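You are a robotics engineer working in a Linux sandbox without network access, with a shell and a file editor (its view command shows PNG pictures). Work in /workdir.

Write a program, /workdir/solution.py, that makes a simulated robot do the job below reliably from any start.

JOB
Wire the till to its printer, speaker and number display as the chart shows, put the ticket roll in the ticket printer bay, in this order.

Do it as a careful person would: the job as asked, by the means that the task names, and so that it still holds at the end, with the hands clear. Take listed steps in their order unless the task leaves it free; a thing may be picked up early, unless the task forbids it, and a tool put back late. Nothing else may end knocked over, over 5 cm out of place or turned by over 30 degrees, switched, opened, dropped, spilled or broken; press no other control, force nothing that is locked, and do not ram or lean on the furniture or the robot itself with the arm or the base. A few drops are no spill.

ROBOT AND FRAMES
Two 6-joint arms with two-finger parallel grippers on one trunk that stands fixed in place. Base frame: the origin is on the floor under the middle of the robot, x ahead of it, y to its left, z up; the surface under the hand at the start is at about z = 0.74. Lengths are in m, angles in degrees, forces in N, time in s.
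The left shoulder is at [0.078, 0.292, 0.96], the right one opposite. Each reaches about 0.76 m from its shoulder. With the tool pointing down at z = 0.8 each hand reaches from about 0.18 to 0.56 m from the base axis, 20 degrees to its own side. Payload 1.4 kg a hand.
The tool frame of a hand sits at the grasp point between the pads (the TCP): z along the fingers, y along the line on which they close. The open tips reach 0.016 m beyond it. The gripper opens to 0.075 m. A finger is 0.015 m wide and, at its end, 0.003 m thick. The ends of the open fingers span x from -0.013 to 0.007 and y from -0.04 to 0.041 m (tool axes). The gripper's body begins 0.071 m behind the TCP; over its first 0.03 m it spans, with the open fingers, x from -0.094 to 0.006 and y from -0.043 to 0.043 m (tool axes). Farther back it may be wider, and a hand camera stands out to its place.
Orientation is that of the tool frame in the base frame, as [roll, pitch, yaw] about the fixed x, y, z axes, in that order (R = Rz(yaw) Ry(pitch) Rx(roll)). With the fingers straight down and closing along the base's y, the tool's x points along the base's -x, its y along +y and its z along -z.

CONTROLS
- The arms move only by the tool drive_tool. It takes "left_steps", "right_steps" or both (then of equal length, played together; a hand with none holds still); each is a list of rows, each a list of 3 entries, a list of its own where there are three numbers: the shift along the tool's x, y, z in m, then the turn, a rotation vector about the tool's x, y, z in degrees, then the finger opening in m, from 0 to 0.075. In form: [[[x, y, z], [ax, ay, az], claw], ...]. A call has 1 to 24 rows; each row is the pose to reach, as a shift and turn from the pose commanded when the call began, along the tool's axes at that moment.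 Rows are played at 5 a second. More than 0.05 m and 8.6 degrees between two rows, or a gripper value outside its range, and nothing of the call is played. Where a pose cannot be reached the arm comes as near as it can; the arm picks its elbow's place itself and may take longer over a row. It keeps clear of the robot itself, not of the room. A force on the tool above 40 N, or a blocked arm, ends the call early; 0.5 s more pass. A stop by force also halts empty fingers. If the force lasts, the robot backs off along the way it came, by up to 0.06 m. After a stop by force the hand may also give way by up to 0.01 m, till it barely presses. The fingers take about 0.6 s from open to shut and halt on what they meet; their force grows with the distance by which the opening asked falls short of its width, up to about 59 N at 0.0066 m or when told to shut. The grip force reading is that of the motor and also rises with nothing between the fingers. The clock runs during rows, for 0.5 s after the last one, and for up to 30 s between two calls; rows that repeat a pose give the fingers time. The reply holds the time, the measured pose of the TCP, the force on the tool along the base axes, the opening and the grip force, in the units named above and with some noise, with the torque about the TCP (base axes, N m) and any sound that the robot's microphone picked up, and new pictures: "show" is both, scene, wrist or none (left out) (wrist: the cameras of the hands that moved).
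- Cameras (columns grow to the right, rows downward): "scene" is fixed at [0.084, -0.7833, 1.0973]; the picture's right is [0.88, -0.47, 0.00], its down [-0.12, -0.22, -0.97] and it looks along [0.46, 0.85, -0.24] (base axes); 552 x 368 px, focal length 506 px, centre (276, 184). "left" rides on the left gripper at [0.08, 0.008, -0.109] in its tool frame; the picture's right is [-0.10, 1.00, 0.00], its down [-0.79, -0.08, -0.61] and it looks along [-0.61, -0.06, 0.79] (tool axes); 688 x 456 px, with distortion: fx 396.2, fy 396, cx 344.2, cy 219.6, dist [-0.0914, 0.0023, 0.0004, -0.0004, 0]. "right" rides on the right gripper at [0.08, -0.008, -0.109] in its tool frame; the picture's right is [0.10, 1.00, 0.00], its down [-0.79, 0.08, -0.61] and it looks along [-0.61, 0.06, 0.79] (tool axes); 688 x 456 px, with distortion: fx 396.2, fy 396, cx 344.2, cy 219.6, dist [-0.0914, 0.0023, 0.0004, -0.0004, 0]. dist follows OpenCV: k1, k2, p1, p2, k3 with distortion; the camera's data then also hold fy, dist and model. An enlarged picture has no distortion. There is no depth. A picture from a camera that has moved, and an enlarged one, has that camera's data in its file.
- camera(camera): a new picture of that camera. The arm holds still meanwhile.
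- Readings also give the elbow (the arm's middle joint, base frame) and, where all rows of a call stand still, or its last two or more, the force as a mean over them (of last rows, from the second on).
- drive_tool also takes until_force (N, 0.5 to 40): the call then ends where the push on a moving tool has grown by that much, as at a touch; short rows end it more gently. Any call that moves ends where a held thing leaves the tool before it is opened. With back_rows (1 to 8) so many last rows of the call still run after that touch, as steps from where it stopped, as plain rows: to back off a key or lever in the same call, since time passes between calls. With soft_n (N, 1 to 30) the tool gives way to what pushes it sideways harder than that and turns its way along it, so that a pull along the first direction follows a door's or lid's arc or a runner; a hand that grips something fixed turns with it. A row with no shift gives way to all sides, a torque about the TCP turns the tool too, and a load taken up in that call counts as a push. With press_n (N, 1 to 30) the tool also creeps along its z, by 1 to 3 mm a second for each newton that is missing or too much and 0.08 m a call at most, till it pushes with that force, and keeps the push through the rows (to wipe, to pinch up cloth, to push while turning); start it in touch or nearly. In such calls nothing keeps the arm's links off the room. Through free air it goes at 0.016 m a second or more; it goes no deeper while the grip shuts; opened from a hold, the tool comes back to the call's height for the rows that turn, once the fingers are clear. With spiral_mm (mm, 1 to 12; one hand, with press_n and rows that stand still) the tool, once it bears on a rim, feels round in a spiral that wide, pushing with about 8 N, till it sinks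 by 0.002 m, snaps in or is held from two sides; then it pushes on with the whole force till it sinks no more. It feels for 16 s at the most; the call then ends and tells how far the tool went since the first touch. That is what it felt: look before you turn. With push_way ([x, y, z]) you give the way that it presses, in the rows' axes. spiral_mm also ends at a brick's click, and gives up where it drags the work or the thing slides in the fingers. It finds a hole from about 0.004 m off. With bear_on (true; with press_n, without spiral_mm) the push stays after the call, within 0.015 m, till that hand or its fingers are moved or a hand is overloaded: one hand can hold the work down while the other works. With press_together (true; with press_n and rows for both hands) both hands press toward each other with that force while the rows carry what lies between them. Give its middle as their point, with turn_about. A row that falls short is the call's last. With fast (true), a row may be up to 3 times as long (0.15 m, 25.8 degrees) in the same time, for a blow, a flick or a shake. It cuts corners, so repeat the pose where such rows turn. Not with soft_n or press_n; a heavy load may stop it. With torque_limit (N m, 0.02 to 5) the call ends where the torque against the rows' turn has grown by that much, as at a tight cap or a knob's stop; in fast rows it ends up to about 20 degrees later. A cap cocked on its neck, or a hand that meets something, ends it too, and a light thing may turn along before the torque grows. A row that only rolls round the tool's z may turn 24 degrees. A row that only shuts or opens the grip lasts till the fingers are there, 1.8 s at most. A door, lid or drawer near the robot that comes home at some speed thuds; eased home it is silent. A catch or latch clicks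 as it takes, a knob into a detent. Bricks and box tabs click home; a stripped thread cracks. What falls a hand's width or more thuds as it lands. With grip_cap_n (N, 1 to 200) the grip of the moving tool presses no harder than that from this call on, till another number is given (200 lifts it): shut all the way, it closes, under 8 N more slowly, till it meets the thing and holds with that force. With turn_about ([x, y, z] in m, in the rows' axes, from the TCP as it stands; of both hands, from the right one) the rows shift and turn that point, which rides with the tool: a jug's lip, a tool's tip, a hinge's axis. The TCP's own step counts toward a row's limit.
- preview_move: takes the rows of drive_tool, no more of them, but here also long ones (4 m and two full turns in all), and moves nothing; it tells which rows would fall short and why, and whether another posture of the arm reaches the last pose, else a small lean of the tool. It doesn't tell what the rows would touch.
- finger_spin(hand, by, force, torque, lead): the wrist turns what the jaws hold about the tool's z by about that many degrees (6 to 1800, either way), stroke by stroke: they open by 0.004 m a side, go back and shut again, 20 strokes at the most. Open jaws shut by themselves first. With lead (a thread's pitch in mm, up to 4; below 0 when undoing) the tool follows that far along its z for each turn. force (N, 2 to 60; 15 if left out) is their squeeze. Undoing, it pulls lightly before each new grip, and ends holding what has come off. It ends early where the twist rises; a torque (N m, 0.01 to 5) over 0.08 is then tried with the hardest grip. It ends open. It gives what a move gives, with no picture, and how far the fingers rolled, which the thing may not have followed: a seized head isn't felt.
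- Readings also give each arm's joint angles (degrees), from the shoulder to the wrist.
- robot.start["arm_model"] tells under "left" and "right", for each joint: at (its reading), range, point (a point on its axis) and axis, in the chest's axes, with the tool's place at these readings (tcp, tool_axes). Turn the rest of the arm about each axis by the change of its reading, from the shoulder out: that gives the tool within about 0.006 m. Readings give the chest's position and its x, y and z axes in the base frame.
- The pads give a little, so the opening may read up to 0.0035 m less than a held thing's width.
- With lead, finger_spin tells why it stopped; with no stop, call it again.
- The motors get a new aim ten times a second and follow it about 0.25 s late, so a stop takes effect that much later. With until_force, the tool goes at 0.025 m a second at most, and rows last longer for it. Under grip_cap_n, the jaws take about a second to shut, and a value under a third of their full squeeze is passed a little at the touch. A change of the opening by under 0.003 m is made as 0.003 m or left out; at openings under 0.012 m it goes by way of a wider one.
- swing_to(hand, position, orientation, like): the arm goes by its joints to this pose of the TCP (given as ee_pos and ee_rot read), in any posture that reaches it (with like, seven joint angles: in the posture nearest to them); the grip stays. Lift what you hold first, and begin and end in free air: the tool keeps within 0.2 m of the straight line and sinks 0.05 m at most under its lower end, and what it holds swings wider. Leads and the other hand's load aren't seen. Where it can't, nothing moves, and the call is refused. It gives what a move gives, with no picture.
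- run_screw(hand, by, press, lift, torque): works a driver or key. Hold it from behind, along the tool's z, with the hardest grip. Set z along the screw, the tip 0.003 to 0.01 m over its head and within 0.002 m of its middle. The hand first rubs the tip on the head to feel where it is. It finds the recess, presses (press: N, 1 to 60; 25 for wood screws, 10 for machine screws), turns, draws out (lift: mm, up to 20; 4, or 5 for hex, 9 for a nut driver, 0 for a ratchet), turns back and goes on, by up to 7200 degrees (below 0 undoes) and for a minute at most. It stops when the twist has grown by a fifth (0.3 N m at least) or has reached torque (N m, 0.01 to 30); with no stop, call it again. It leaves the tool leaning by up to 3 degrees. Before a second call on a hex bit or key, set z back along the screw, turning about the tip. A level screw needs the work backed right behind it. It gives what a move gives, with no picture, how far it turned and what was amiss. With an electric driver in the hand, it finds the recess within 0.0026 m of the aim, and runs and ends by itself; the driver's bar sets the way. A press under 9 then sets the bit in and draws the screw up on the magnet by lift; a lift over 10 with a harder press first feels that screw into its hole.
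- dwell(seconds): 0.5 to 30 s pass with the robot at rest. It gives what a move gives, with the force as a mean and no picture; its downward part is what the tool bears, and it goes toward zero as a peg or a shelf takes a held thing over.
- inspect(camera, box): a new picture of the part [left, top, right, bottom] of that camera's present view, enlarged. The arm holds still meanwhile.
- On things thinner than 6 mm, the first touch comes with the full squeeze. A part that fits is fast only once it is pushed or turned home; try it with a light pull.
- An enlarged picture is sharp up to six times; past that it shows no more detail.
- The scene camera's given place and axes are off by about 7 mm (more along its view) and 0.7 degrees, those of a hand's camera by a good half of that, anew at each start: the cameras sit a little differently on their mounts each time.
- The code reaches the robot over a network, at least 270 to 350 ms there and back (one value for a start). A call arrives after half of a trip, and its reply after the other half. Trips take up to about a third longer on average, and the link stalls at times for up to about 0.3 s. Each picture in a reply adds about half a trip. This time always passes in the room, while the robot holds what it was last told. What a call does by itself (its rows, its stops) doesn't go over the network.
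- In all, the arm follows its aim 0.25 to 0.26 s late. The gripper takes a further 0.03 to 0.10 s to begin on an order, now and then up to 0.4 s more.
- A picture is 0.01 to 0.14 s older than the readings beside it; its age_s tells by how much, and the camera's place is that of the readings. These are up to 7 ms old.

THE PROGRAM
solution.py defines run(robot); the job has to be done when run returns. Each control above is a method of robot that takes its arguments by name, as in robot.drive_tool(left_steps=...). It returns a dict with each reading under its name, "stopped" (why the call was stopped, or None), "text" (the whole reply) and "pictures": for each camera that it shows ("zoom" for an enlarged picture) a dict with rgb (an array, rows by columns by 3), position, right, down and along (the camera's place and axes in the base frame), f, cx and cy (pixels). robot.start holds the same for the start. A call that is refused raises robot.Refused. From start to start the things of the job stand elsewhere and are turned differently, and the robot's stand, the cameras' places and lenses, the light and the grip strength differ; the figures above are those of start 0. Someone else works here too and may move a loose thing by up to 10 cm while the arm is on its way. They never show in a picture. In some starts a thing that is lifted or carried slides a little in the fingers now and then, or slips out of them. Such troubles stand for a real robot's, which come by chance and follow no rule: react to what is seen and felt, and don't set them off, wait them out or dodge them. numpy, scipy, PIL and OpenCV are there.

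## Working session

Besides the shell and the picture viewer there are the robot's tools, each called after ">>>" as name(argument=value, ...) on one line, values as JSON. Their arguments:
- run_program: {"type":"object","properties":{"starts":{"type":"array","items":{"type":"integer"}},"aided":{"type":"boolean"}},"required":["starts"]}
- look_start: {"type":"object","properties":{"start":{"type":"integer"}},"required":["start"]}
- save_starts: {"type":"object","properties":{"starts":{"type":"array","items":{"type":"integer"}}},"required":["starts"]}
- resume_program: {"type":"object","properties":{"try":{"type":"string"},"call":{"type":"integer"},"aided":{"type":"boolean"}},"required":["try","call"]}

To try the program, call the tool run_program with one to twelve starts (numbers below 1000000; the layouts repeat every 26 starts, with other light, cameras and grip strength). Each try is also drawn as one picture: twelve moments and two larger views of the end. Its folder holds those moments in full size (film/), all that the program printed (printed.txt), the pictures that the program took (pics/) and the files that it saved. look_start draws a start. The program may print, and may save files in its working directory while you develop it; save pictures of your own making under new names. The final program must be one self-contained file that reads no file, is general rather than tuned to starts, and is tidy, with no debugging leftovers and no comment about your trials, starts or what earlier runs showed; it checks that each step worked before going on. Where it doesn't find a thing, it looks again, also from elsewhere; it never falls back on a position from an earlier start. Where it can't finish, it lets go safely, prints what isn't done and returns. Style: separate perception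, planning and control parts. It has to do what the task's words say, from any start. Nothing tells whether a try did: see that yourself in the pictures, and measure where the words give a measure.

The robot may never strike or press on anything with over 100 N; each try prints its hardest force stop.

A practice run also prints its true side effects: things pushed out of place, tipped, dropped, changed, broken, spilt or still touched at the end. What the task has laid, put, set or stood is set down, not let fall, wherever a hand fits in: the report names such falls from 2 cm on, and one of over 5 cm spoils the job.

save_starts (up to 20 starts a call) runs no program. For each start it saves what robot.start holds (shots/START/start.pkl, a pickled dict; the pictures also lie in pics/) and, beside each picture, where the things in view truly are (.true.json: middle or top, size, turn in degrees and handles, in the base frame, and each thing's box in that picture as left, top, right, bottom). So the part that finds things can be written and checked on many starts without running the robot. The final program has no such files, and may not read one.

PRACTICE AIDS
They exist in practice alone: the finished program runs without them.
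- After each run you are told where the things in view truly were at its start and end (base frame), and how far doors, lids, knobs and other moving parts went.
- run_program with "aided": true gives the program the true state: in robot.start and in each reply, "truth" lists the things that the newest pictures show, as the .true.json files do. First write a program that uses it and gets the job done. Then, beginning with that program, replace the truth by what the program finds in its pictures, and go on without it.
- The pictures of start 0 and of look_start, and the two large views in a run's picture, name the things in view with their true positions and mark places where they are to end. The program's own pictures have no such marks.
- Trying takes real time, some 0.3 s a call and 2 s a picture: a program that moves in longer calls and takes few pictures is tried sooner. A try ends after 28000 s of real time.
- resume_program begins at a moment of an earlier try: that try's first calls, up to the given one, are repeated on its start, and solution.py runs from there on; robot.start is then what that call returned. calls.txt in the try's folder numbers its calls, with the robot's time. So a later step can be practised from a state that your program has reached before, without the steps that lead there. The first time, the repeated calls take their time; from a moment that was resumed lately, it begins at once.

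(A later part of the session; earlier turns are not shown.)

View /workdir/dev/m0.png

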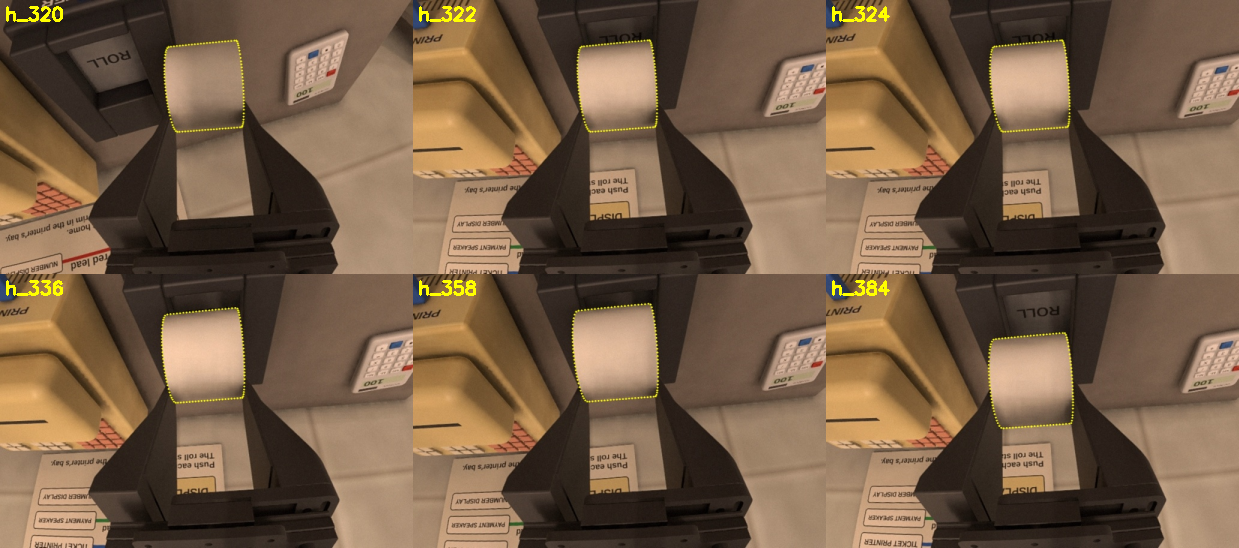

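```bash
cd /workdir; wc -l src/*.py; cat src/55_roll.py src/86_loading.py
```

```text
   143 src/10_base.py
   184 src/20_models.py
    47 src/25_plugs.py
   137 src/30_camera.py
   287 src/40_world.py
   257 src/50_outlines.py
   161 src/55_roll.py
   250 src/70_planning.py
   206 src/80_control.py
   280 src/84_plugging.py
   141 src/86_loading.py
   147 src/90_job.py
  2240 total


# ======================================================================================
# Perception: the ticket roll
# ======================================================================================

STANDING_Z = TABLE_Z + ROLL_RADIUS + 3 * MM
ROLL_SPREAD = np.array([0.02, 0.02, 3 * MM, 2 * DEG, 0.01 * DEG, 25 * DEG])
FALLEN_SPREAD = np.array([0.01, 0.01, 0.01, 10 * DEG, 0.01 * DEG, 10 * DEG])
HELD_ROLL_SPREAD = np.array([6 * MM, 0.5 * MM, 6 * MM, 0.3 * DEG, 0.01 * DEG, 0.3 * DEG])


def whiteness(picture, bearings):
    """Each pixel's weakest colour, as a multiple of that of the table."""
    rgb = cv2.GaussianBlur(picture.rgb, (0, 0), 0.7) + 1
    pixels = np.mgrid[0:picture.size[0]:16, 0:picture.size[1] // 3:8].reshape(2, -1).T
    points = picture.on_level(pixels, TABLE_Z)
    bare = (box_distance(carry(inverse(bearings.device("printer")), points), TABLE_TOP) < 0) \
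        & ~bearings.hides(picture.pose[:3, 3], points)
    columns, rows = (pixels[bare] if bare.sum() > 40 else pixels).T
    return (rgb / np.median(rgb[rows, columns], axis=0)).min(axis=2)


def roll_outline(picture, pose):
    """Points and normals along the roll's edges: its outline, and the rim and core of the side that shows."""
    eye = carry(inverse(pose), picture.pose[:3, 3])
    points, normals = hull_outline(ROLL_RIMS, eye, 0.0, 2 * MM)
    if abs(eye[1]) - ROLL_WIDTH / 2 < 0.2 * np.linalg.norm(eye):
        return points, normals
    side = np.array([0, np.sign(eye[1]), 0])
    ring = np.insert(disc_outline(0, 0, 2, 72), 1, 0, axis=1)
    rim, core = ring[ring @ unit(eye * (1, 0, 1)) > 0.35], ring[::4]
    on_side = np.vstack([rim * ROLL_RADIUS, core * ROLL_CORE]) + side * ROLL_WIDTH / 2
    along = np.cross(np.vstack([rim, core]), side)
    across = unit(np.cross(along, on_side - eye))
    across *= -np.sign(np.sum(across * np.vstack([rim, core]), axis=1))[:, None]
    return np.vstack([points, on_side]), np.vstack([normals, across])


def place_roll(picture, white, pose):
    """Shifts the roll on its level to where its edges best meet the picture's. Gives that pose and a score."""
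    points, normals = roll_outline(picture, pose)
    shifts = np.array(list(itertools.product(*[np.arange(-24, 25, 3) * MM] * 2, [0])))
    inner, outer = (picture.sample(white, picture.pixels(carry(pose, points + normals * step) + shifts[:, None]))
                    for step in (-2 * MM, 2 * MM))
    scores = np.clip((inner - outer) / 0.25, -0.5, 1).mean(axis=1)
    return shifted(pose, shifts[scores.argmax()]), scores.max()


def bright_edges(picture, white, pixels, ways, reach):
    offsets, clear, inner, _ = seek_edges(picture, white, pixels, ways, reach, 0.1)
    return offsets, clear & (inner > 0.6)


def any_edges(picture, white, pixels, ways, reach):
    """Edges with the brighter side on either hand, as in the hand's shadow the roll can be the darker."""
    (down, falls, high, low), (up, rises, top, bottom) = (
        seek_edges(picture, sign * np.log(white), pixels, ways, reach, 0.09) for sign in (1, -1))
    falls &= ~rises | (high - low > 0.5 * (top - bottom))
    return np.where(falls, down, up), falls | rises


def roll_frame(middle, heading, lean=0.0):
    """The frame of a roll whose axis leans so far from the level."""
    return frame(turn(UP * heading) @ turn([lean, 0, 0]), middle)


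def on_its_rim(roll):
    return abs(roll[2, 1]) < np.sin(10 * DEG)


def upright(roll):
    """The same roll, its frame spun so that z is uppermost, and levelled if it stands on its rim."""
    lean = 0.0 if on_its_rim(roll) else np.arcsin(np.clip(roll[2, 1], -1, 1))
    return roll_frame(roll[:3, 3], np.arctan2(-roll[0, 1], roll[1, 1]), lean)


def white_lumps(picture, white, level):
    """The middles of the white patches that, at this height, would be about as large as the roll."""
    mask = ndimage.binary_fill_holes(white > 1.25)
    inside = cv2.distanceTransform(np.pad(mask, 1).astype(np.uint8), cv2.DIST_L2, 5)[1:-1, 1:-1]
    labels, count = ndimage.label((inside > 8) & (inside > 0.85 * ndimage.maximum_filter(inside, 31)))
    for row, column in ndimage.center_of_mass(inside, labels, np.arange(1, count + 1)):
        middle = picture.on_level((column, row), level)
        depth = (middle - picture.pose[:3, 3]) @ picture.pose[:3, 2]
        if 0.012 < inside[int(row), int(column)] * depth / picture.focal[0] < 0.04 and depth < 0.65:
            yield middle


def likely_rolls(picture, white, poses, count):
    places = sorted((place_roll(picture, white, pose) for pose in poses), key=lambda place: -place[1])
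    return [pose for pose, score in places[:count] if score > 0.3]


def lumps_on_table(picture, white, bearings):
    """The middles of what might be the roll on the table."""
    to_printer, eye = inverse(bearings.device("printer")), picture.pose[:3, 3]
    return [middle for middle in white_lumps(picture, white, STANDING_Z)
            if box_distance(carry(to_printer, middle), TABLE_TOP) < 0.05 and not bearings.hides(eye, middle)]


def roll_on_table(picture, bearings):
    """The pose of the roll where it stands on its rim, on the table or its holder, or lies on its side; or None."""
    def fit(pose, spread):
        return fit_outline(picture, partial(roll_outline, picture), partial(bright_edges, picture, white), pose,
                           spread, np.geomspace(4 * MM, 1.2 * MM, 5))

    white, fits = whiteness(picture, bearings), []
    for middle in lumps_on_table(picture, white, bearings):
        standing = [roll_frame(middle, heading) for heading in np.arange(0, 180, 12) * DEG]
        lying = [roll_frame(middle - 0.008 * UP, 0, np.pi / 2)]
        fits += [fit(pose, ROLL_SPREAD) for pose in likely_rolls(picture, white, standing, 3)]
        fits += [fit(pose, FALLEN_SPREAD) for pose in likely_rolls(picture, white, lying, 1)]
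    fits = [(pose, share) for pose, share in fits if share > 0.66 and abs(pose[2, 3] - STANDING_Z) < 0.035]
    return upright(max(fits, key=lambda fit: fit[1])[0]) if fits else None


def roll_near(picture, bearings, opening, guesses, spread):
    """The roll's pose if it is seen close to one of these, else None. It may be partly hidden."""
    eye, to_tool = picture.pose[:3, 3], inverse(bearings.tool())

    def outline(placed):
        points, normals = roll_outline(picture, placed)
        spots = carry(placed, points)
        free = (picture.holds(picture.pixels(spots), margin=4) & ~bearings.hides(eye, spots)
                & past_fingers(carry(to_tool, spots), carry(to_tool, eye), opening, 0.0))
        return (points[free], normals[free]) if free.sum() > 30 else (points, normals)

    edges = partial(any_edges, picture, whiteness(picture, bearings))
    fits = [fit_outline(picture, outline, edges, guess, spread, np.geomspace(reach, 1.2 * MM, 5))
            for guess in guesses for reach in (8 * MM, 4 * MM)]
    pose, share = max(fits, key=lambda fit: fit[1], default=(None, 0))
    return pose if share > 0.62 else None


def held_roll(picture, bearings, opening, middle):
    """The middle of the roll in the fingers, in the tool frame, sought round the last known one; or None."""
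    tool = bearings.tool()
    for slides in ([(0, 0, 0)], itertools.product((-9, 0, 9), [0], (-6, 3, 12, 21))):
        guesses = [tool @ frame(None, middle + np.multiply(slide, MM)) for slide in slides]
        roll = roll_near(picture, bearings, opening, guesses, HELD_ROLL_SPREAD)
        if roll is not None:
            return carry(inverse(tool), roll[:3, 3]) * (1, 0, 1)
    return None


def roll_on_printer(picture, bearings):
    """The pose of the roll where it has come to rest in the bay or on the printer, however it lies; or None."""
    white, seat, guesses = whiteness(picture, bearings), bearings.seat(), []
    for middle in white_lumps(picture, white, seat[2, 3] + 0.012):
        if np.linalg.norm(middle - seat[:3, 3]) < 0.07:
            turns = itertools.product(np.arange(0, 360, 20) * DEG, np.array([0, 25, 50, 80]) * DEG)
            guesses += [seat, *likely_rolls(picture, white, [roll_frame(middle, *each) for each in turns], 5)]
    roll = roll_near(picture, bearings, OPEN, guesses, FALLEN_SPREAD)
    return None if roll is None else upright(roll)


def is_seated(roll, bearings):
    """Whether a roll in this pose stands on its rim in the bay."""
    seat = bearings.seat()
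    return np.linalg.norm(roll[:3, 3] - seat[:3, 3]) < 0.012 and abs(roll[:3, 1] @ seat[:3, 1]) > np.cos(13 * DEG)


class Loading:
    """One hand's work on the ticket roll."""

    def __init__(self, arm):
        self.arm, self.planner, self.bearings = arm, arm.planner, arm.bearings
        self.held = None

    def holding(self):
        span = ROLL_WIDTH if abs(self.held[1, 1]) > 0.7 else 2 * ROLL_RADIUS
        return self.arm.opening == 0 and -5 * MM < self.arm.reading("width") - span < 2 * MM

    def see(self, picture, roll, spread):
        return roll_near(picture, self.bearings, self.arm.reading("width"), [roll], spread)

    def free_grip(self, roll, grips):
        """The first of the grips that the hand has a way to, or None."""
        return next((g for g in grips if self.arm.way_to(nudged(roll @ g, BACK_OFF), then=[roll @ g])), None)

    def pick(self, roll, grip):
        """Closes in on the roll by sight, grips it and lifts it."""
        arm = self.arm
        arm.go(nudged(roll @ grip, BACK_OFF))
        for look, share in enumerate((0.4, 0.0, 0.0)):
            seen = self.see(arm.look(), roll, ROLL_SPREAD if on_its_rim(roll) else FALLEN_SPREAD)
            if seen is not None:
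                roll = levelled(seen) if on_its_rim(roll) else frame(roll[:3, :3], seen[:3, 3])
            elif look == 0:
                raise Trouble("the roll is not before the fingers")
            if np.linalg.norm(gap(arm.pose, roll @ grip)[:3]) < 2.5 * MM:
                break
            arm.follow([nudged(roll @ grip, share * BACK_OFF)], 0.02)
        self.held = inverse(grip)
        self.held[::2, 3] = carry(inverse(arm.pose), roll[:3, 3])[::2]
        arm.set_fingers(0.0)
        if not self.holding():
            raise Trouble("the fingers did not close on the roll")
        self.planner.bench.roll, arm.cargo = None, carry(self.held, ROLL_RIMS)
        arm.follow([shifted(arm.pose, 0.025 * UP)], 0.01)

    def release(self):
        self.arm.set_fingers(OPEN)
        self.held, self.arm.cargo = None, np.zeros((0, 3))
        if self.arm.pose[2, 3] < TABLE_Z + 0.19:
            self.arm.follow([shifted(nudged(self.arm.pose, 0.6 * BACK_OFF), 0.015 * UP)], 0.015)

    def spots_for(self, grip):
        """Poses in which the hand can stand the roll with this grip, and then take it by its sides."""
        return (spot for spot in self.planner.roll_spots()
                if self.planner.can_take_roll(spot @ grip) and self.planner.roll_grips(spot, side_grip))

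    def stand_aside(self):
        """Stands the held roll on the table."""
        arm = self.arm
        for spot in self.spots_for(inverse(self.held)):
            pose = spot @ inverse(self.held)
            if arm.way_to(shifted(pose, HOVER * UP), then=[pose]):
                arm.go(shifted(pose, HOVER * UP), 0.025)
                arm.follow([shifted(pose, -2 * MM * UP)], 0.008)
                self.release()
                self.planner.bench.roll = spot
                return
        raise Trouble("there is no place to stand the roll")

    def restand(self, roll):
        """Stands a roll whose sides the hand cannot take in a better place."""
        spins = np.arange(0, 360, 30) * DEG if abs(roll[2, 1]) > 0.9 else [0]
        for pose in (nudged(roll, (0, 0, 0, 0, spin, 0)) for spin in spins):
            grips = self.planner.roll_grips(pose, girth_grip)
            grip = self.free_grip(pose, (grip for grip in grips if next(self.spots_for(grip), None) is not None))
            if grip is not None:
                self.pick(pose, grip)
                return self.stand_aside()
        raise Trouble(f"the {self.arm.hand} hand cannot take the roll")

    def sight(self):
        """Looks at the roll in the fingers, and at what shows of the printer's labels past it."""
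        arm = self.arm
        picture = arm.look()
        if not self.holding():
            raise Trouble("the roll has left the fingers")
        self.bearings.read_bay(picture)
        roll = self.see(picture, arm.pose @ frame(None, self.held[:3, 3]), HELD_ROLL_SPREAD)
        if roll is not None:
            self.held[::2, 3] = carry(inverse(arm.pose), roll[:3, 3])[::2]

    def hand_at(self, tilt, place):
        """The hand's pose with the roll at this place in the frame of its seat."""
        return self.bearings.seat() @ frame(tool_axes(0, tilt), place) @ frame(None, -self.held[:3, 3])

    def place(self):
        """Where the roll is in the frame of its seat."""
        return carry(inverse(self.bearings.seat()) @ self.arm.pose, self.held[:3, 3])

    def line_up(self, tilt, side):
        for _ in range(3):
            self.arm.follow([self.hand_at(tilt, (0, side, OVER_BAY))], 0.015)
            self.sight()
            if np.linalg.norm(self.place()[:2] - (0, side)) < 1.5 * MM:
                return

    def bring_over(self):
        """Carries the roll to the bay from beside the printer, clear of its lead. Gives the hand's tilt there."""
        for side, tilt in itertools.product((0.09, 0.0), self.planner.loading_tilts()):
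            beside, *onward = (self.hand_at(tilt, (0, *at)) for at in ((side, OVER_BAY), (0, OVER_BAY), (0, 0)))
            corners = self.arm.way_to(beside, then=onward)
            if corners:
                self.arm.follow(corners, 0.018)
                return tilt
        raise Trouble(f"the {self.arm.hand} hand cannot reach the bay")

    def lower(self, tilt):
        """Sets the roll down in the bay, trying to either side if it meets a wall."""
        arm, inside = self.arm, BAY_DEPTH - 0.012
        for side in np.array([0, 0, 3.5, -3.5, 7, -7]) * MM:
            self.line_up(tilt, side)
            arm.follow([self.hand_at(tilt, (0, side, inside))], 0.006)
            if self.place()[2] < inside + 4.5 * MM:
                arm.follow([self.hand_at(tilt, (0, side, -2 * MM))], 0.005)
                if self.place()[2] < 5 * MM:
                    self.planner.bench.roll = self.bearings.seat()
                    return self.release()
        raise Trouble("the roll does not go down into the bay")

    def load(self, roll):
        """Puts the roll in the bay, or else where it can be taken better."""
        self.arm.set_fingers(OPEN)
        grip = self.free_grip(roll, self.planner.roll_grips(roll, side_grip))
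        if grip is None:
            return self.restand(roll)
        self.pick(roll, grip)
        self.lower(self.bring_over())

    def let_go(self):
        """After trouble: stands the roll on the table if it is still held, and lifts the hand."""
        if self.held is not None and self.holding():
            self.arm.follow([shifted(self.arm.pose, UP * max(OVER_BAY - self.place()[2], 0))], 0.015)
            self.stand_aside()
        else:
            self.release()
```

```bash
cd /workdir; cat dev/logger.py; cat dev/build.sh; cat dev/ed.py
```

```text
import pickle,os,time,traceback
np.set_printoptions(suppress=True,linewidth=200,precision=1)
U=np.array([MM]*3+[DEG]*3)
_dbg=open('debug.txt','w');_R=[None];_print=print
def dbg(*a):
    _print(f'[{len(_R[0].log)-1 if _R[0] else 0}]',*a,file=_dbg,flush=True)
def print(*a):
    _print(f'[{len(_R[0].log)-1}]',*a);dbg('>>>',*a)
class Logged:
    def __init__(s,robot):
        s.robot=robot;s.start=robot.start;s.Refused=robot.Refused;s.log=[robot.start];_R[0]=s;s.truth=robot.start.get('truth')
    def __getattr__(s,name):
        f=getattr(s.robot,name)
        def call(**kw):
            t0=time.time();r=f(**kw);q=dict(r);q['call']=(name,kw);q['wall']=time.time()-t0
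            q['pictures']={c:dict(d,rgb=cv2.imencode('.jpg',d['rgb'],[1,97,cv2.IMWRITE_JPEG_SAMPLING_FACTOR,cv2.IMWRITE_JPEG_SAMPLING_FACTOR_444])[1]) for c,d in (r.get('pictures') or {}).items()}
            s.log.append(q)
            if r.get('pictures'): s.truth=r.get('truth')
            t=[l for l in r['text'].split('\n') if l.startswith('heard')]
            if t or r.get('stopped'): dbg('   !',t,r.get('stopped'))
            return r
        return call
    def save(s): pickle.dump(s.log,open('log.pkl','wb'))
def bgr(P): return np.ascontiguousarray(P.rgb[...,::-1].astype(np.uint8))
def dots(im,px,col=(0,255,255),r=1):
    for p in px:
        if np.abs(p).max()<5000: cv2.circle(im,(int(round(p[0]*16)),int(round(p[1]*16))),int(r*16),col,-1,cv2.LINE_AA,4)
def draw_plug(im,P,lead,pose,col=(0,255,255),r=1):
    pts,_=plug_outline(lead,carry(inverse(pose),P.pose[:3,3]))
    dots(im,P.pixels(carry(pose,pts)),col,r)
    dots(im,P.pixels(carry(pose,[[lead.tip,0,0]])),(255,0,255),2*r)
_last=[None,None]
def snap(P,lead=None,poses=(),pts=None,r=1):
    if _last[0] is not P: _last[:]=[P,bgr(P)];P.no=len(_R[0].log)-1
    im=_last[1]
    dots(im,[m[2] for m in getattr(P,'marks',[])],(0,255,0),1.5)
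    for pose in poses: draw_plug(im,P,lead,pose,r=r)
    if pts is not None: dots(im,P.pixels(pts),r=r)
    cv2.imwrite(f'v{P.no:04d}.jpg',im,[1,88])
def hook(owner,name):
    def deco(g):
        d=globals() if owner is None else None
        f=d[name] if d else getattr(owner,name)
        def w(*a,**k): return g(f,*a,**k)
        if d: d[name]=w
        else: setattr(owner,name,w)
    return deco
def xyh(p): return '(%.0f,%.0f,%.1f,h%.0f)'%(*p[:3,3]*1000,heading_of(p)/DEG)
def true_plug(lead,near):
    T=[t for t in (_R[0].truth or []) if t['name']==lead.colour+' plug']
    if not T: return ''
    t=min(T,key=lambda t:np.linalg.norm(t['centre']-near));return f"true {t['centre']} {t['yaw']} {t['tilt']}"
@hook(Arm,'take_in')
def _(f,s,data):
    t=time.process_time();P=f(s,data);snap(P)
    dbg(f'  pic {s.hand[0]}',{d:sum(m[0]==d for m in P.marks) for d in DEVICES if any(m[0]==d for m in P.marks)},'%.1fs'%(time.process_time()-t));return P
@hook(None,'loose_ends')
def _(f,P,lead,B,filled):
    r=f(P,lead,B,filled);snap(P,lead,[e.plug for e in r if e.plug is not None],pts=np.array([e.middle for e in r]+[p[:3,3] for e in r for d,p in e.course]+[[9,9,0]]),r=0.9)
    dbg('  lying',lead.colour,[(xyh(e.plug) if e.plug is not None else 'VAGUE %.0f,%.0f'%tuple(e.middle[:2]*1000),len(e.course)) for e in r]);return r
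@hook(None,'fit_plug')
def _(f,P,lead,pose,spread,*a,**k):
    r=f(P,lead,pose,spread,*a,**k)
    P.share=r[1];P.best=max(getattr(P,'best',0),r[1]);return r
@hook(None,'plug_near')
def _(f,P,lead,pose):
    r=f(P,lead,pose);snap(P,lead,[pose if r is None else r])
    dbg('  near',None if r is None else (xyh(r),gap(pose,r)/U),'%.2f'%P.best,true_plug(lead,pose[:3,3]));return r
@hook(None,'held_plug')
def _(f,P,lead,tool,held,w):
    P.args=(lead.colour,P.pose,tool,held,w);_R[0].log[-1]['held_args']=P.args
    r=f(P,lead,tool,held,w);snap(P,lead,[tool@(held if r is None else r)])
    dbg('  held',None if r is None else gap(held,r)/U,'%.2f'%P.share);return r
@hook(Bearings,'glimpse')
def _(f,s,P,*a):
    r=f(s,P,*a);snap(P)
    if not r: dbg('  glimpse failed')
    return r
@hook(Plugging,'sight')
def _(f,s,wide):
    f(s,wide);dbg(' SIGHT',gap(s.socket,s.arm.pose@s.held@frame(None,s.lead.point))/U,true_plug(s.lead,s.arm.pose[:3,3]))
@hook(Plugging,'push')
def _(f,s,depth,force,aside=(0,0),**k):
    try: return f(s,depth,force,aside,**k)
    finally: dbg(' PUSH %.0f %.0fN'%(depth/MM,force),np.array(aside)/MM,1,'->',gap(s.socket,s.arm.pose@s.held@frame(None,s.lead.point))/U,'f',np.array(s.arm.reply.get(s.arm.hand+'_mean force',s.arm.reading('force'))))
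@hook(Plugging,'pick')
def _(f,s,plug,grip):
    dbg('PICK',s.arm.hand,s.port,xyh(plug),'tilt %.0f'%(np.arcsin(grip[0,2])/DEG))
    try: return f(s,plug,grip)
    finally:
        if s.held is not None: dbg(' picked w',s.arm.reading('width'),gap(inverse(grip),s.held)/U)
@hook(Plugging,'relay')
def _(f,s,plug):
    dbg('RELAY');return f(s,plug)
@hook(Plugging,'lay_down')
def _(f,s,spot):
    dbg(' LAY',xyh(spot));return f(s,spot)
@hook(Plugging,'take_cable')
def _(f,s,place,grip):
    dbg('TUG at',xyh(place),xyh(place@grip),'tilt %.0f'%(np.arccos(-grip[2,2])/DEG));r=f(s,place,grip);dbg('  cable',gap(place,r)/U);return r
@hook(Plugging,'grasp')
def _(f,s,plug):
    f(s,plug);dbg(' grasp w',s.arm.reading('width'),'f',s.arm.reading('force'))
@hook(None,'stands_out')
def _(f,P,lead,socket):
    r=f(P,lead,socket);q,sh=max(P.fits[-3:],key=lambda t:t[1]);snap(P,lead,[q],r=.6)
    dbg('  SEATED',lead.colour,'%.2f'%sh,gap(socket,q)[:3]/MM,r if r in (None,np.inf) else '');return r
@hook(Plugging,'push_again')
def _(f,s,out):
    dbg('RESEAT',s.port,out);return f(s,out)
@hook(Arm,'study')
def _(f,s,port):
    dbg('STUDY',s.hand,port);f(s,port);B=s.bearings
    dbg(' device',xyh(B.device(port.device)),'off',B.state[B.part['offset']]/DEG,'mount',B.state[B.part['mount']]/U)
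def true_roll():
    return [(t['centre'],t['yaw'],t['tilt']) for t in (_R[0].truth or []) if t['name']=='ticket roll']
def lean(r): return 'lean %.0f'%(np.arcsin(np.clip(r[2,1],-1,1))/DEG)
for _n in ('roll_on_table','roll_on_printer'):
  @hook(None,_n)
  def _(f,P,B,_n=_n):
    P.fits=[];r=f(P,B)
    if r is not None: snap(P,pts=carry(r,roll_outline(P,r)[0]))
    dbg(' ',_n,None if r is None else (xyh(r),lean(r),gap(B.seat(),r)[:3]/MM),np.array([t[1]*100 for t in P.fits]).round(),true_roll());return r
@hook(None,'fit_outline')
def _(f,P,*a,**k):
    r=f(P,*a,**k);P.fits=getattr(P,'fits',[])+[r];return r
@hook(Loading,'see')
def _(f,s,P,pose,*a,**k):
    r=f(s,P,pose,*a,**k);q,sh=max(P.fits[-2:],key=lambda t:t[1]);snap(P,pts=carry(q,roll_outline(P,q)[0]))
    dbg('  roll near',xyh(q),gap(pose,q)/U,np.array([t[1]*100 for t in P.fits[-2:]]),true_roll());return r
@hook(Bearings,'read_bay')
def _(f,s,P):
    a=inverse(s.tool())@s.seat();r=f(s,P);snap(P);dbg('  bay',r,gap(a,inverse(s.tool())@s.seat())/U);return r
@hook(Loading,'pick')
def _(f,s,roll,grip):
    dbg('ROLL PICK',xyh(roll),lean(roll),'girth' if abs(grip[1,1])<.7 else 'side','tilt %.0f'%(np.arccos(-grip[2,2])/DEG));return f(s,roll,grip)
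@hook(Loading,'place')
def _(f,s):
    r=f(s);dbg('  roll at',r/MM,'held',s.held[:3,3]/MM,'w',s.arm.reading('width'),'f',s.arm.reading('force'),'tilt %.0f'%(np.arccos(-s.arm.pose[2,2])/DEG));return r
@hook(None,'run')
def _(f,robot):
    robot=Logged(robot);t=time.time()
    try: f(robot)
    except Exception: dbg(traceback.format_exc());raise
    finally: robot.save();print('real time %.0f cpu %.0f'%(time.time()-t,time.process_time()))
#!/bin/bash
# usage: build.sh [tail.py]
cd /workdir; cat src/*.py $@ > solution.py; python -m py_compile solution.py && wc -l solution.py
def sub(f,a,b,n=1):
    f='/workdir/src/'+f if '/' not in f else f
    s=open(f).read(); assert s.count(a)>=1,(f,a); assert n==0 or s.count(a)==1,('multi',f,a); open(f,'w').write(s.replace(a,b))
def cut(f,a,b,new):
    "replace from a up to (not incl.) b; b=None: to end"
    f='/workdir/src/'+f if '/' not in f else f
    s=open(f).read(); assert s.count(a)==1,(f,a,s.count(a)); i=s.index(a); j=len(s) if b is None else s.index(b,i+1)
    open(f,'w').write(s[:i]+new+s[j:])
```

```bash
cd /workdir; cat src/10_base.py src/20_models.py src/25_plugs.py
```

```text
"""Wires a till to its printer, speaker and number display, then loads the ticket roll.

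Parts: models of the things, geometry and kinematics, perception, planning, control, the job.
Lengths are in metres and angles in radians unless a name or comment says otherwise.
"""
import itertools
from collections import Counter
from contextlib import suppress
from dataclasses import dataclass, field
from functools import lru_cache, partial

import cv2
import numpy as np
from scipy import ndimage
from scipy.sparse.csgraph import dijkstra
from scipy.spatial.distance import cdist
from scipy.spatial.transform import Rotation

MM = 0.001
DEG = np.pi / 180
TABLE_Z = 0.74
UP = np.array([0.0, 0.0, 1.0])
HANDS = ("left", "right")


# ======================================================================================
# Geometry and kinematics
# ======================================================================================

def turn(vector):
    """Rotation matrix of a rotation vector."""
    return cv2.Rodrigues(np.asarray(vector, float))[0]


def turn_vector(matrix):
    return Rotation.from_matrix(matrix).as_rotvec()


def frame(axes=None, origin=(0, 0, 0)):
    pose = np.eye(4)
    if axes is not None:
        pose[:3, :3] = axes
    pose[:3, 3] = origin
    return pose


def inverse(pose):
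    return frame(pose[:3, :3].T, -pose[:3, :3].T @ pose[:3, 3])


def carry(pose, points):
    """Points given in a frame, expressed in that frame's parent."""
    return np.asarray(points, float) @ pose[:3, :3].T + pose[:3, 3]


def nudged(pose, step):
    """The pose shifted by step[:3] and turned by step[3:], both in its own axes."""
    return pose @ frame(turn(step[3:]), step[:3])


def shifted(pose, shift):
    return frame(pose[:3, :3], pose[:3, 3] + shift)


def gap(start, end):
    """The step that nudges start onto end."""
    between = inverse(start) @ end
    return np.r_[between[:3, 3], turn_vector(between[:3, :3])]


def level_frame(x, y, heading, z=TABLE_Z):
    return frame(turn(UP * heading), (x, y, z))


def heading_of(pose):
    return np.arctan2(pose[1, 0], pose[0, 0])


def wrapped(angle):
    return (angle + np.pi) % (2 * np.pi) - np.pi


def unit(vector):
    return vector / np.linalg.norm(vector, axis=-1, keepdims=True)


def tool_axes(heading, tilt):
    """Fingers down and closing across the heading, then tilted so that they point along it."""
    return turn(UP * heading) @ turn([0, -tilt, 0]) @ np.diag([-1.0, 1.0, -1.0])


def jacobian(function, x, step=1e-6):
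    """Value and numerical derivative of a vector function."""
    value = function(x)
    return value, np.stack([(function(x + e) - value) / step for e in np.eye(len(x)) * step], axis=1)


class Kinematics:
    """The six moving joints of one arm, in the base frame."""

    def __init__(self, start, hand):
        model = start["arm_model"][hand]
        self.moving = [i for i, (low, high) in enumerate(model["range"]) if high > low]
        chest = np.array(start["chest position"])
        self.home = np.radians(model["at"])[self.moving]
        self.limits = np.radians(model["range"])[self.moving]
        self.points = np.array(model["point"])[self.moving] + chest
        self.axes = unit(np.array(model["axis"])[self.moving])
        axes = Rotation.from_matrix(np.array(model["tool_axes"]).T).as_matrix()
        self.tool = frame(axes, np.array(model["tcp"]) + chest)

    def chain(self, joints):
        """Tool pose, and each joint's point and axis."""
        pose, points, axes = np.eye(4), [], []
        for point, axis, angle in zip(self.points, self.axes, joints - self.home):
            points.append(carry(pose, point))
            axes.append(pose[:3, :3] @ axis)
            rotation = turn(axis * angle)
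            pose = pose @ frame(rotation, point - rotation @ point)
        return pose @ self.tool, np.array(points), np.array(axes)

    def motion(self, joints):
        """Tool pose, and the tool's step (in its own axes) for each radian of each joint."""
        pose, points, axes = self.chain(joints)
        rotation = pose[:3, :3]
        return pose, np.hstack([np.cross(axes, pose[:3, 3] - points) @ rotation, axes @ rotation]).T

    def solve(self, goal, joints=None):
        """Joint angles that reach the pose, or None."""
        joints = self.home.copy() if joints is None else joints.copy()
        weight = np.array([1, 1, 1, 0.2, 0.2, 0.2])
        for _ in range(40):
            pose, motion = self.motion(joints)
            error, motion = gap(pose, goal) * weight, motion * weight[:, None]
            if np.linalg.norm(error) < 0.03 * MM:
                return joints
            step = np.linalg.solve(motion.T @ motion + 1e-4 * np.eye(6), motion.T @ error)
            joints = np.clip(joints + step / max(1, np.abs(step).max() / 0.4), *self.limits.T)
        return None

    def room(self, joints):
        """Angle left to the nearest joint stop."""
        return min((joints - self.limits[:, 0]).min(), (self.limits[:, 1] - joints).min())


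# ======================================================================================
# Models of the things
# ======================================================================================

# Bold capitals of the printed labels, 100 units high: advance, then outline and holes as x y pairs.
GLYPHS = {
    "A": (105, "4 0 40 100 65 100 101 0 80 0 72 26 33 26 25 0", "38 41 66 41 52 85"),
    "D": (105, "10 0 10 100 47 100 69 97 85 87 96 70 99 50 96 31 86 14 71 4 52 0",
          "31 16 50 16 65 20 75 33 78 50 75 67 65 79 47 84 31 84"),
    "E": (97, "10 0 10 100 88 100 88 84 31 84 31 59 84 59 84 43 31 43 31 16 91 16 91 0"),
    "I": (40.4, "10 0 10 100 31 100 31 0"),
    "K": (105, "10 0 10 100 31 100 31 55 76 100 100 100 58 58 104 0 79 0 43 46 31 36 31 0"),
    "L": (88.8, "10 0 10 100 31 100 31 16 84 16 84 0"),
    "N": (105, "10 0 10 100 34 100 77 24 77 100 95 100 95 0 71 0 28 76 28 0"),
    "O": (113, "6 50 10 72 22 90 38 99 56 101 75 99 91 90 103 72 107 50 103 28 91 10 75 1 56 -1 38 1 22 10 10 28",
          "27 50 30 33 40 20 56 15 73 20 83 33 86 50 83 67 73 80 56 85 40 80 30 67"),
    "P": (97, "10 0 10 100 55 100 72 97 84 89 91 77 92 66 88 53 79 42 68 37 55 35 31 35 31 0",
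          "31 51 53 51 65 55 71 67 66 79 52 84 31 84"),
    "R": (105, "10 0 10 100 60 100 76 98 88 92 96 81 97 70 95 58 87 48 75 42 102 0 78 0 55 38 31 38 31 0",
          "31 54 58 54 71 58 76 69 71 80 58 84 31 84"),
    "S": (97, "4 26 24 29 29 20 38 15 49 14 64 17 71 27 67 36 55 41 30 47 16 55 9 64 8 75 12 88 24 98 48 101 "
              "70 98 82 90 89 75 68 73 62 83 48 87 33 84 28 74 33 66 47 61 71 55 85 46 91 30 87 13 74 2 48 -1 "
              "25 1 11 11"),
    "T": (88.8, "34 0 34 84 2 84 2 100 87 100 87 84 55 84 55 0"),
    "Y": (83.6, "25 0 25 41 -11 100 11 100 35 58 60 100 82 100 46 41 46 0"),
    "8": (80.8, "40 101 24 99 12 91 7 76 11 61 24 52 10 45 4 28 8 12 21 2 40 -2 60 2 73 12 77 28 71 45 57 52 "
                "70 61 74 76 69 91 57 99",
          "40 45 51 41 56 29 52 17 40 13 29 17 25 29 30 41", "40 87 50 83 53 73 50 63 40 59 31 63 28 73 31 83"),
}


def box_outline(u, v, width, height):
    return np.array([(-1, -1), (-1, 1), (1, 1), (1, -1)]) * (width / 2, height / 2) + (u, v)


def disc_outline(u, v, diameter, corners=32):
    angles = np.arange(corners) * 2 * np.pi / corners
    return np.c_[np.cos(angles), np.sin(angles)] * diameter / 2 + (u, v)


def lettering(word, u, v, width, height):
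    """The outlines of each letter of a word whose middle is at (u, v)."""
    letters, pen = [], 0
    for letter in word:
        advance, *outlines = GLYPHS[letter]
        letters.append([np.array(o.split(), float).reshape(-1, 2) + (pen, 0) for o in outlines])
        pen += advance
    left, right = letters[0][0][:, 0].min(), letters[-1][0][:, 0].max()
    scale = (width / (right - left), height / 100)
    return [[(o - ((left + right) / 2, 50)) * scale + (u, v) for o in letter] for letter in letters]


@dataclass(eq=False)
class Face:
    """What is printed on the side of a device that carries its sockets.

    Places are in mm: u to the right of the face's middle, v above the table. The device's frame
    stands at u = v = 0, with x pointing into the device.
    """
    paint: float
    ink: float
    shapes: list = field(default_factory=list)
    marks: list = field(default_factory=list)
    letters: list = field(default_factory=list)
    landmarks: list = field(default_factory=list)
    sockets: dict = field(default_factory=dict)

    def add(self, outlines, shade, margin=None):
        """Prints a shape; with a margin, it also becomes a mark to measure by."""
        self.shapes.append((outlines, shade))
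        if margin is not None:
            corners = np.vstack(outlines)
            self.marks.append((*(corners.min(0) - margin), *(corners.max(0) + margin)))

    def add_word(self, word, u, v, width, height):
        for letter in lettering(word, u, v, width, height):
            self.add(letter, self.ink, margin=1.4)
            self.letters.append(self.marks.pop())

    def add_socket(self, name, u, label):
        """Prints a socket and its label, given as (offset, width, height)."""
        size, (offset, width, height) = SOCKET_SIZES[name], label
        outline = box_outline if len(size) == 2 else disc_outline
        self.add([outline(u, SOCKET_V, *np.add(size, 2 * SOCKET_RIM))], 150, margin=0.8)
        self.add([outline(u, SOCKET_V, *size)], 30)
        self.sockets[name] = self.marks[-1]
        self.add_word(name.upper(), u + offset, LABEL_V, width, height)
        self.landmarks.append((u - width / 2 - 3, SOCKET_V - 8, u + width / 2 + 3, LABEL_V + 7))


SOCKET_SIZES = {"printer": (12.6, 9.2), "speaker": (4.4,), "display": (6.4,)}
SOCKET_RIM, SOCKET_PROUD, SOCKET_V, LABEL_V = 0.8, 0.3, 45.0, 65.7


def make_faces():
    till, printer, speaker, display = Face(180, 35), Face(50, 240), Face(160, 35), Face(48, 230)
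    till.add_socket("printer", -90, label=(0.0, 53.0, 8.6))
    till.add_socket("display", 20, label=(0.0, 53.5, 8.9))
    till.add_socket("speaker", 100, label=(-0.25, 54.35, 7.9))
    for vents in np.split(np.linspace(-126.4, 127.3, 36), 12):
        till.add([box_outline(u, 15.55, 2.4, 17) for u in vents], 50, margin=2.2)
    printer.add_socket("printer", 0, label=(0.2, 53.8, 8.6))
    speaker.add_socket("speaker", 0, label=(-0.05, 54.25, 7.9))
    for columns in np.split(np.linspace(-27, 27, 8), 4):
        for rows in np.split(84 + 7.48 * np.arange(6), 3):
            speaker.add([disc_outline(u, v, 3.7) for u in columns for v in rows], 35, margin=1.8)
    display.add_socket("display", 0, label=(0.2, 53.5, 8.9))
    display.add([box_outline(0, 113, 88, 58)], 22)
    for digit in lettering("88", -0.15, 112.65, 61.6, 39.5):
        display.add(digit, 100, margin=1.5)
    bay = Face(100, 30, landmarks=[(-19.0, -7.0, 19.0, 7.0)])
    bay.add_word("ROLL", 0, 0, 33.2, 8.6)
    return {"till": till, "printer": printer, "speaker": speaker, "display": display, "bay": bay}


FACES = make_faces()
DEVICES = ("till", "printer", "speaker", "display")


def face_points(uv, proud=0.0):
    """Places on a face, in mm, as points in the device's frame."""
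    uv = np.asarray(uv, float)
    return np.stack([np.full(uv.shape[:-1], -proud), -uv[..., 0], uv[..., 1]], axis=-1) * MM


# Boxes (near x, far x, right y, left y, bottom z, top z) in each device's frame.
SOLIDS = {
    "till": [(0, 0.32, -0.145, 0.145, 0, 0.083), (0.014, 0.14, -0.125, 0.125, 0.083, 0.137),
             (0.16, 0.30, -0.13, 0.13, 0.083, 0.095)],
    "printer": [(0, 0.115, -0.0525, 0.0525, 0, 0.105)],
    "speaker": [(0, 0.07, -0.0425, 0.0425, 0, 0.139)],
    "display": [(0, 0.04, -0.0525, 0.0525, 0, 0.149)],
}
# The part of the table on which things may lie, in the printer's frame.
TABLE_TOP = (-0.27, 0.1, -0.75, 0.33, -0.01, 0.06)
# How far to the left of the till each device roughly stands; this only guides the search for it.
ROW = {"till": 0.0, "printer": 0.255, "speaker": -0.235, "display": -0.37}

OPEN = 0.075
CAMERA_AT = np.array([0.08, 0.0, -0.109])
# Sections through the end of a finger: z, front x, back x, thickness.
FINGER_END = ((0.016, -0.004, 0.005, 0.0028), (0.004, -0.0145, 0.0052, 0.0052), (-0.006, -0.023, 0.0055, 0.007))
# A finger seen from the side (x, z), and boxes round the gripper, the wrist and the camera.
FINGER_PROFILE = ((0.0055, -0.071), (0.0055, -0.02), (0.005, 0.016), (-0.004, 0.016), (-0.032, -0.017),
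                  (-0.05, -0.038), (-0.068, -0.046), (-0.094, -0.05), (-0.094, -0.071))
HAND_BLOCKS = ((-0.094, 0.006, -0.043, 0.043, -0.101, -0.071), (-0.1, 0.01, -0.045, 0.045, -0.135, -0.101),
               (-0.125, 0.0, -0.045, 0.045, -0.2, -0.135), (0.068, 0.091, -0.02, 0.02, -0.124, -0.101))


def finger_end(side, opening):
    """Corners of the end of the finger on the +y (side 1) or -y (side -1) side, in the tool frame."""
    return np.array([(x, side * (opening / 2 + y), z) for z, front, back, thickness in FINGER_END
                     for x in (front, back) for y in (0, thickness)])


def past_fingers(points, eye, opening, margin):
    """Which points the eye sees clear of nearly shut fingers; all in the tool frame."""
    x, y, z = np.moveaxis(np.linspace(points, eye, 60), 2, 0)
    front = np.interp(-z, *np.array([(-z, x) for x, z in FINGER_PROFILE[3:8]]).T)
    within = (np.abs(y) > opening / 2 - margin) & (x > front - margin) & (x < 0.0055 + margin) & (z < 0.016 + margin)
    return ~within.any(axis=0)


def box_corners(box):
    return np.array(list(itertools.product(box[:2], box[2:4], box[4:])), float)


def box_distance(points, box):
    """Distance of points from a box; negative inside it."""
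    beyond = np.maximum(np.array(box[::2]) - points, points - np.array(box[1::2]))
    return np.linalg.norm(np.maximum(beyond, 0), axis=-1) + np.minimum(beyond.max(axis=-1), 0)


# The direction, in the tool frame, in which the camera sees past the fingertips.
FREE_SIGHT = np.array([-np.sin(19 * DEG), 0.0, np.cos(19 * DEG)])
ROLL_RADIUS, ROLL_CORE, ROLL_WIDTH = 0.029, 0.006, 0.044
# The roll with its holder, in the roll's frame: y along its axis, z up.
ROLL_BOX = (-0.031, 0.031, -0.026, 0.026, -0.033, 0.03)
# In the printer's frame: the bay's floor, as a face, and the middle of the roll as it stands there.
BAY_FLOOR, BAY_DEPTH = frame(turn([0, np.pi / 2, 0]), (0.0495, 0.0, 0.08)), 0.024
ROLL_SEAT = BAY_FLOOR[:3, 3] + ROLL_RADIUS * UP
ROLL_RIMS = np.array([(x, side * ROLL_WIDTH / 2, z) for x, z in disc_outline(0, 0, 2 * ROLL_RADIUS) for side in (-1, 1)])

CABLE_Z = TABLE_Z + 3 * MM


@dataclass(frozen=True)
class Lead:
    """A lead, the length of its cable and the shape of its two plugs.

    A plug's frame sits in the middle of the front of its body: x along the tip, z up as it lies.
    """
    colour: str
    device: str
    cable: float
    width: float
    tip: float
    length: float = 28 * MM
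    height: float = 12 * MM
    rounding: float = 3.0 * MM
    boot: float = 10 * MM
    boot_radii: tuple = (4.0 * MM, 2.8 * MM)

    @property
    def middle(self):
        return np.array([-self.length / 2, 0, 0])

    @property
    def point(self):
        return np.array([self.tip, 0, 0])

    @property
    def box(self):
        return -self.length - self.boot, self.tip, -self.width / 2, self.width / 2, -self.height / 2, self.height / 2


LEADS = (Lead("blue", "printer", cable=0.345, width=16 * MM, tip=13 * MM),
         Lead("green", "speaker", cable=0.255, width=12 * MM, tip=14 * MM),
         Lead("red", "display", cable=0.56, width=12 * MM, tip=10 * MM))


@dataclass(frozen=True)
class Port:
    """The socket of a device that a lead goes into."""
    device: str
    lead: Lead

    def __str__(self):
        return f"the {self.lead.colour} lead into the {self.device}"
```

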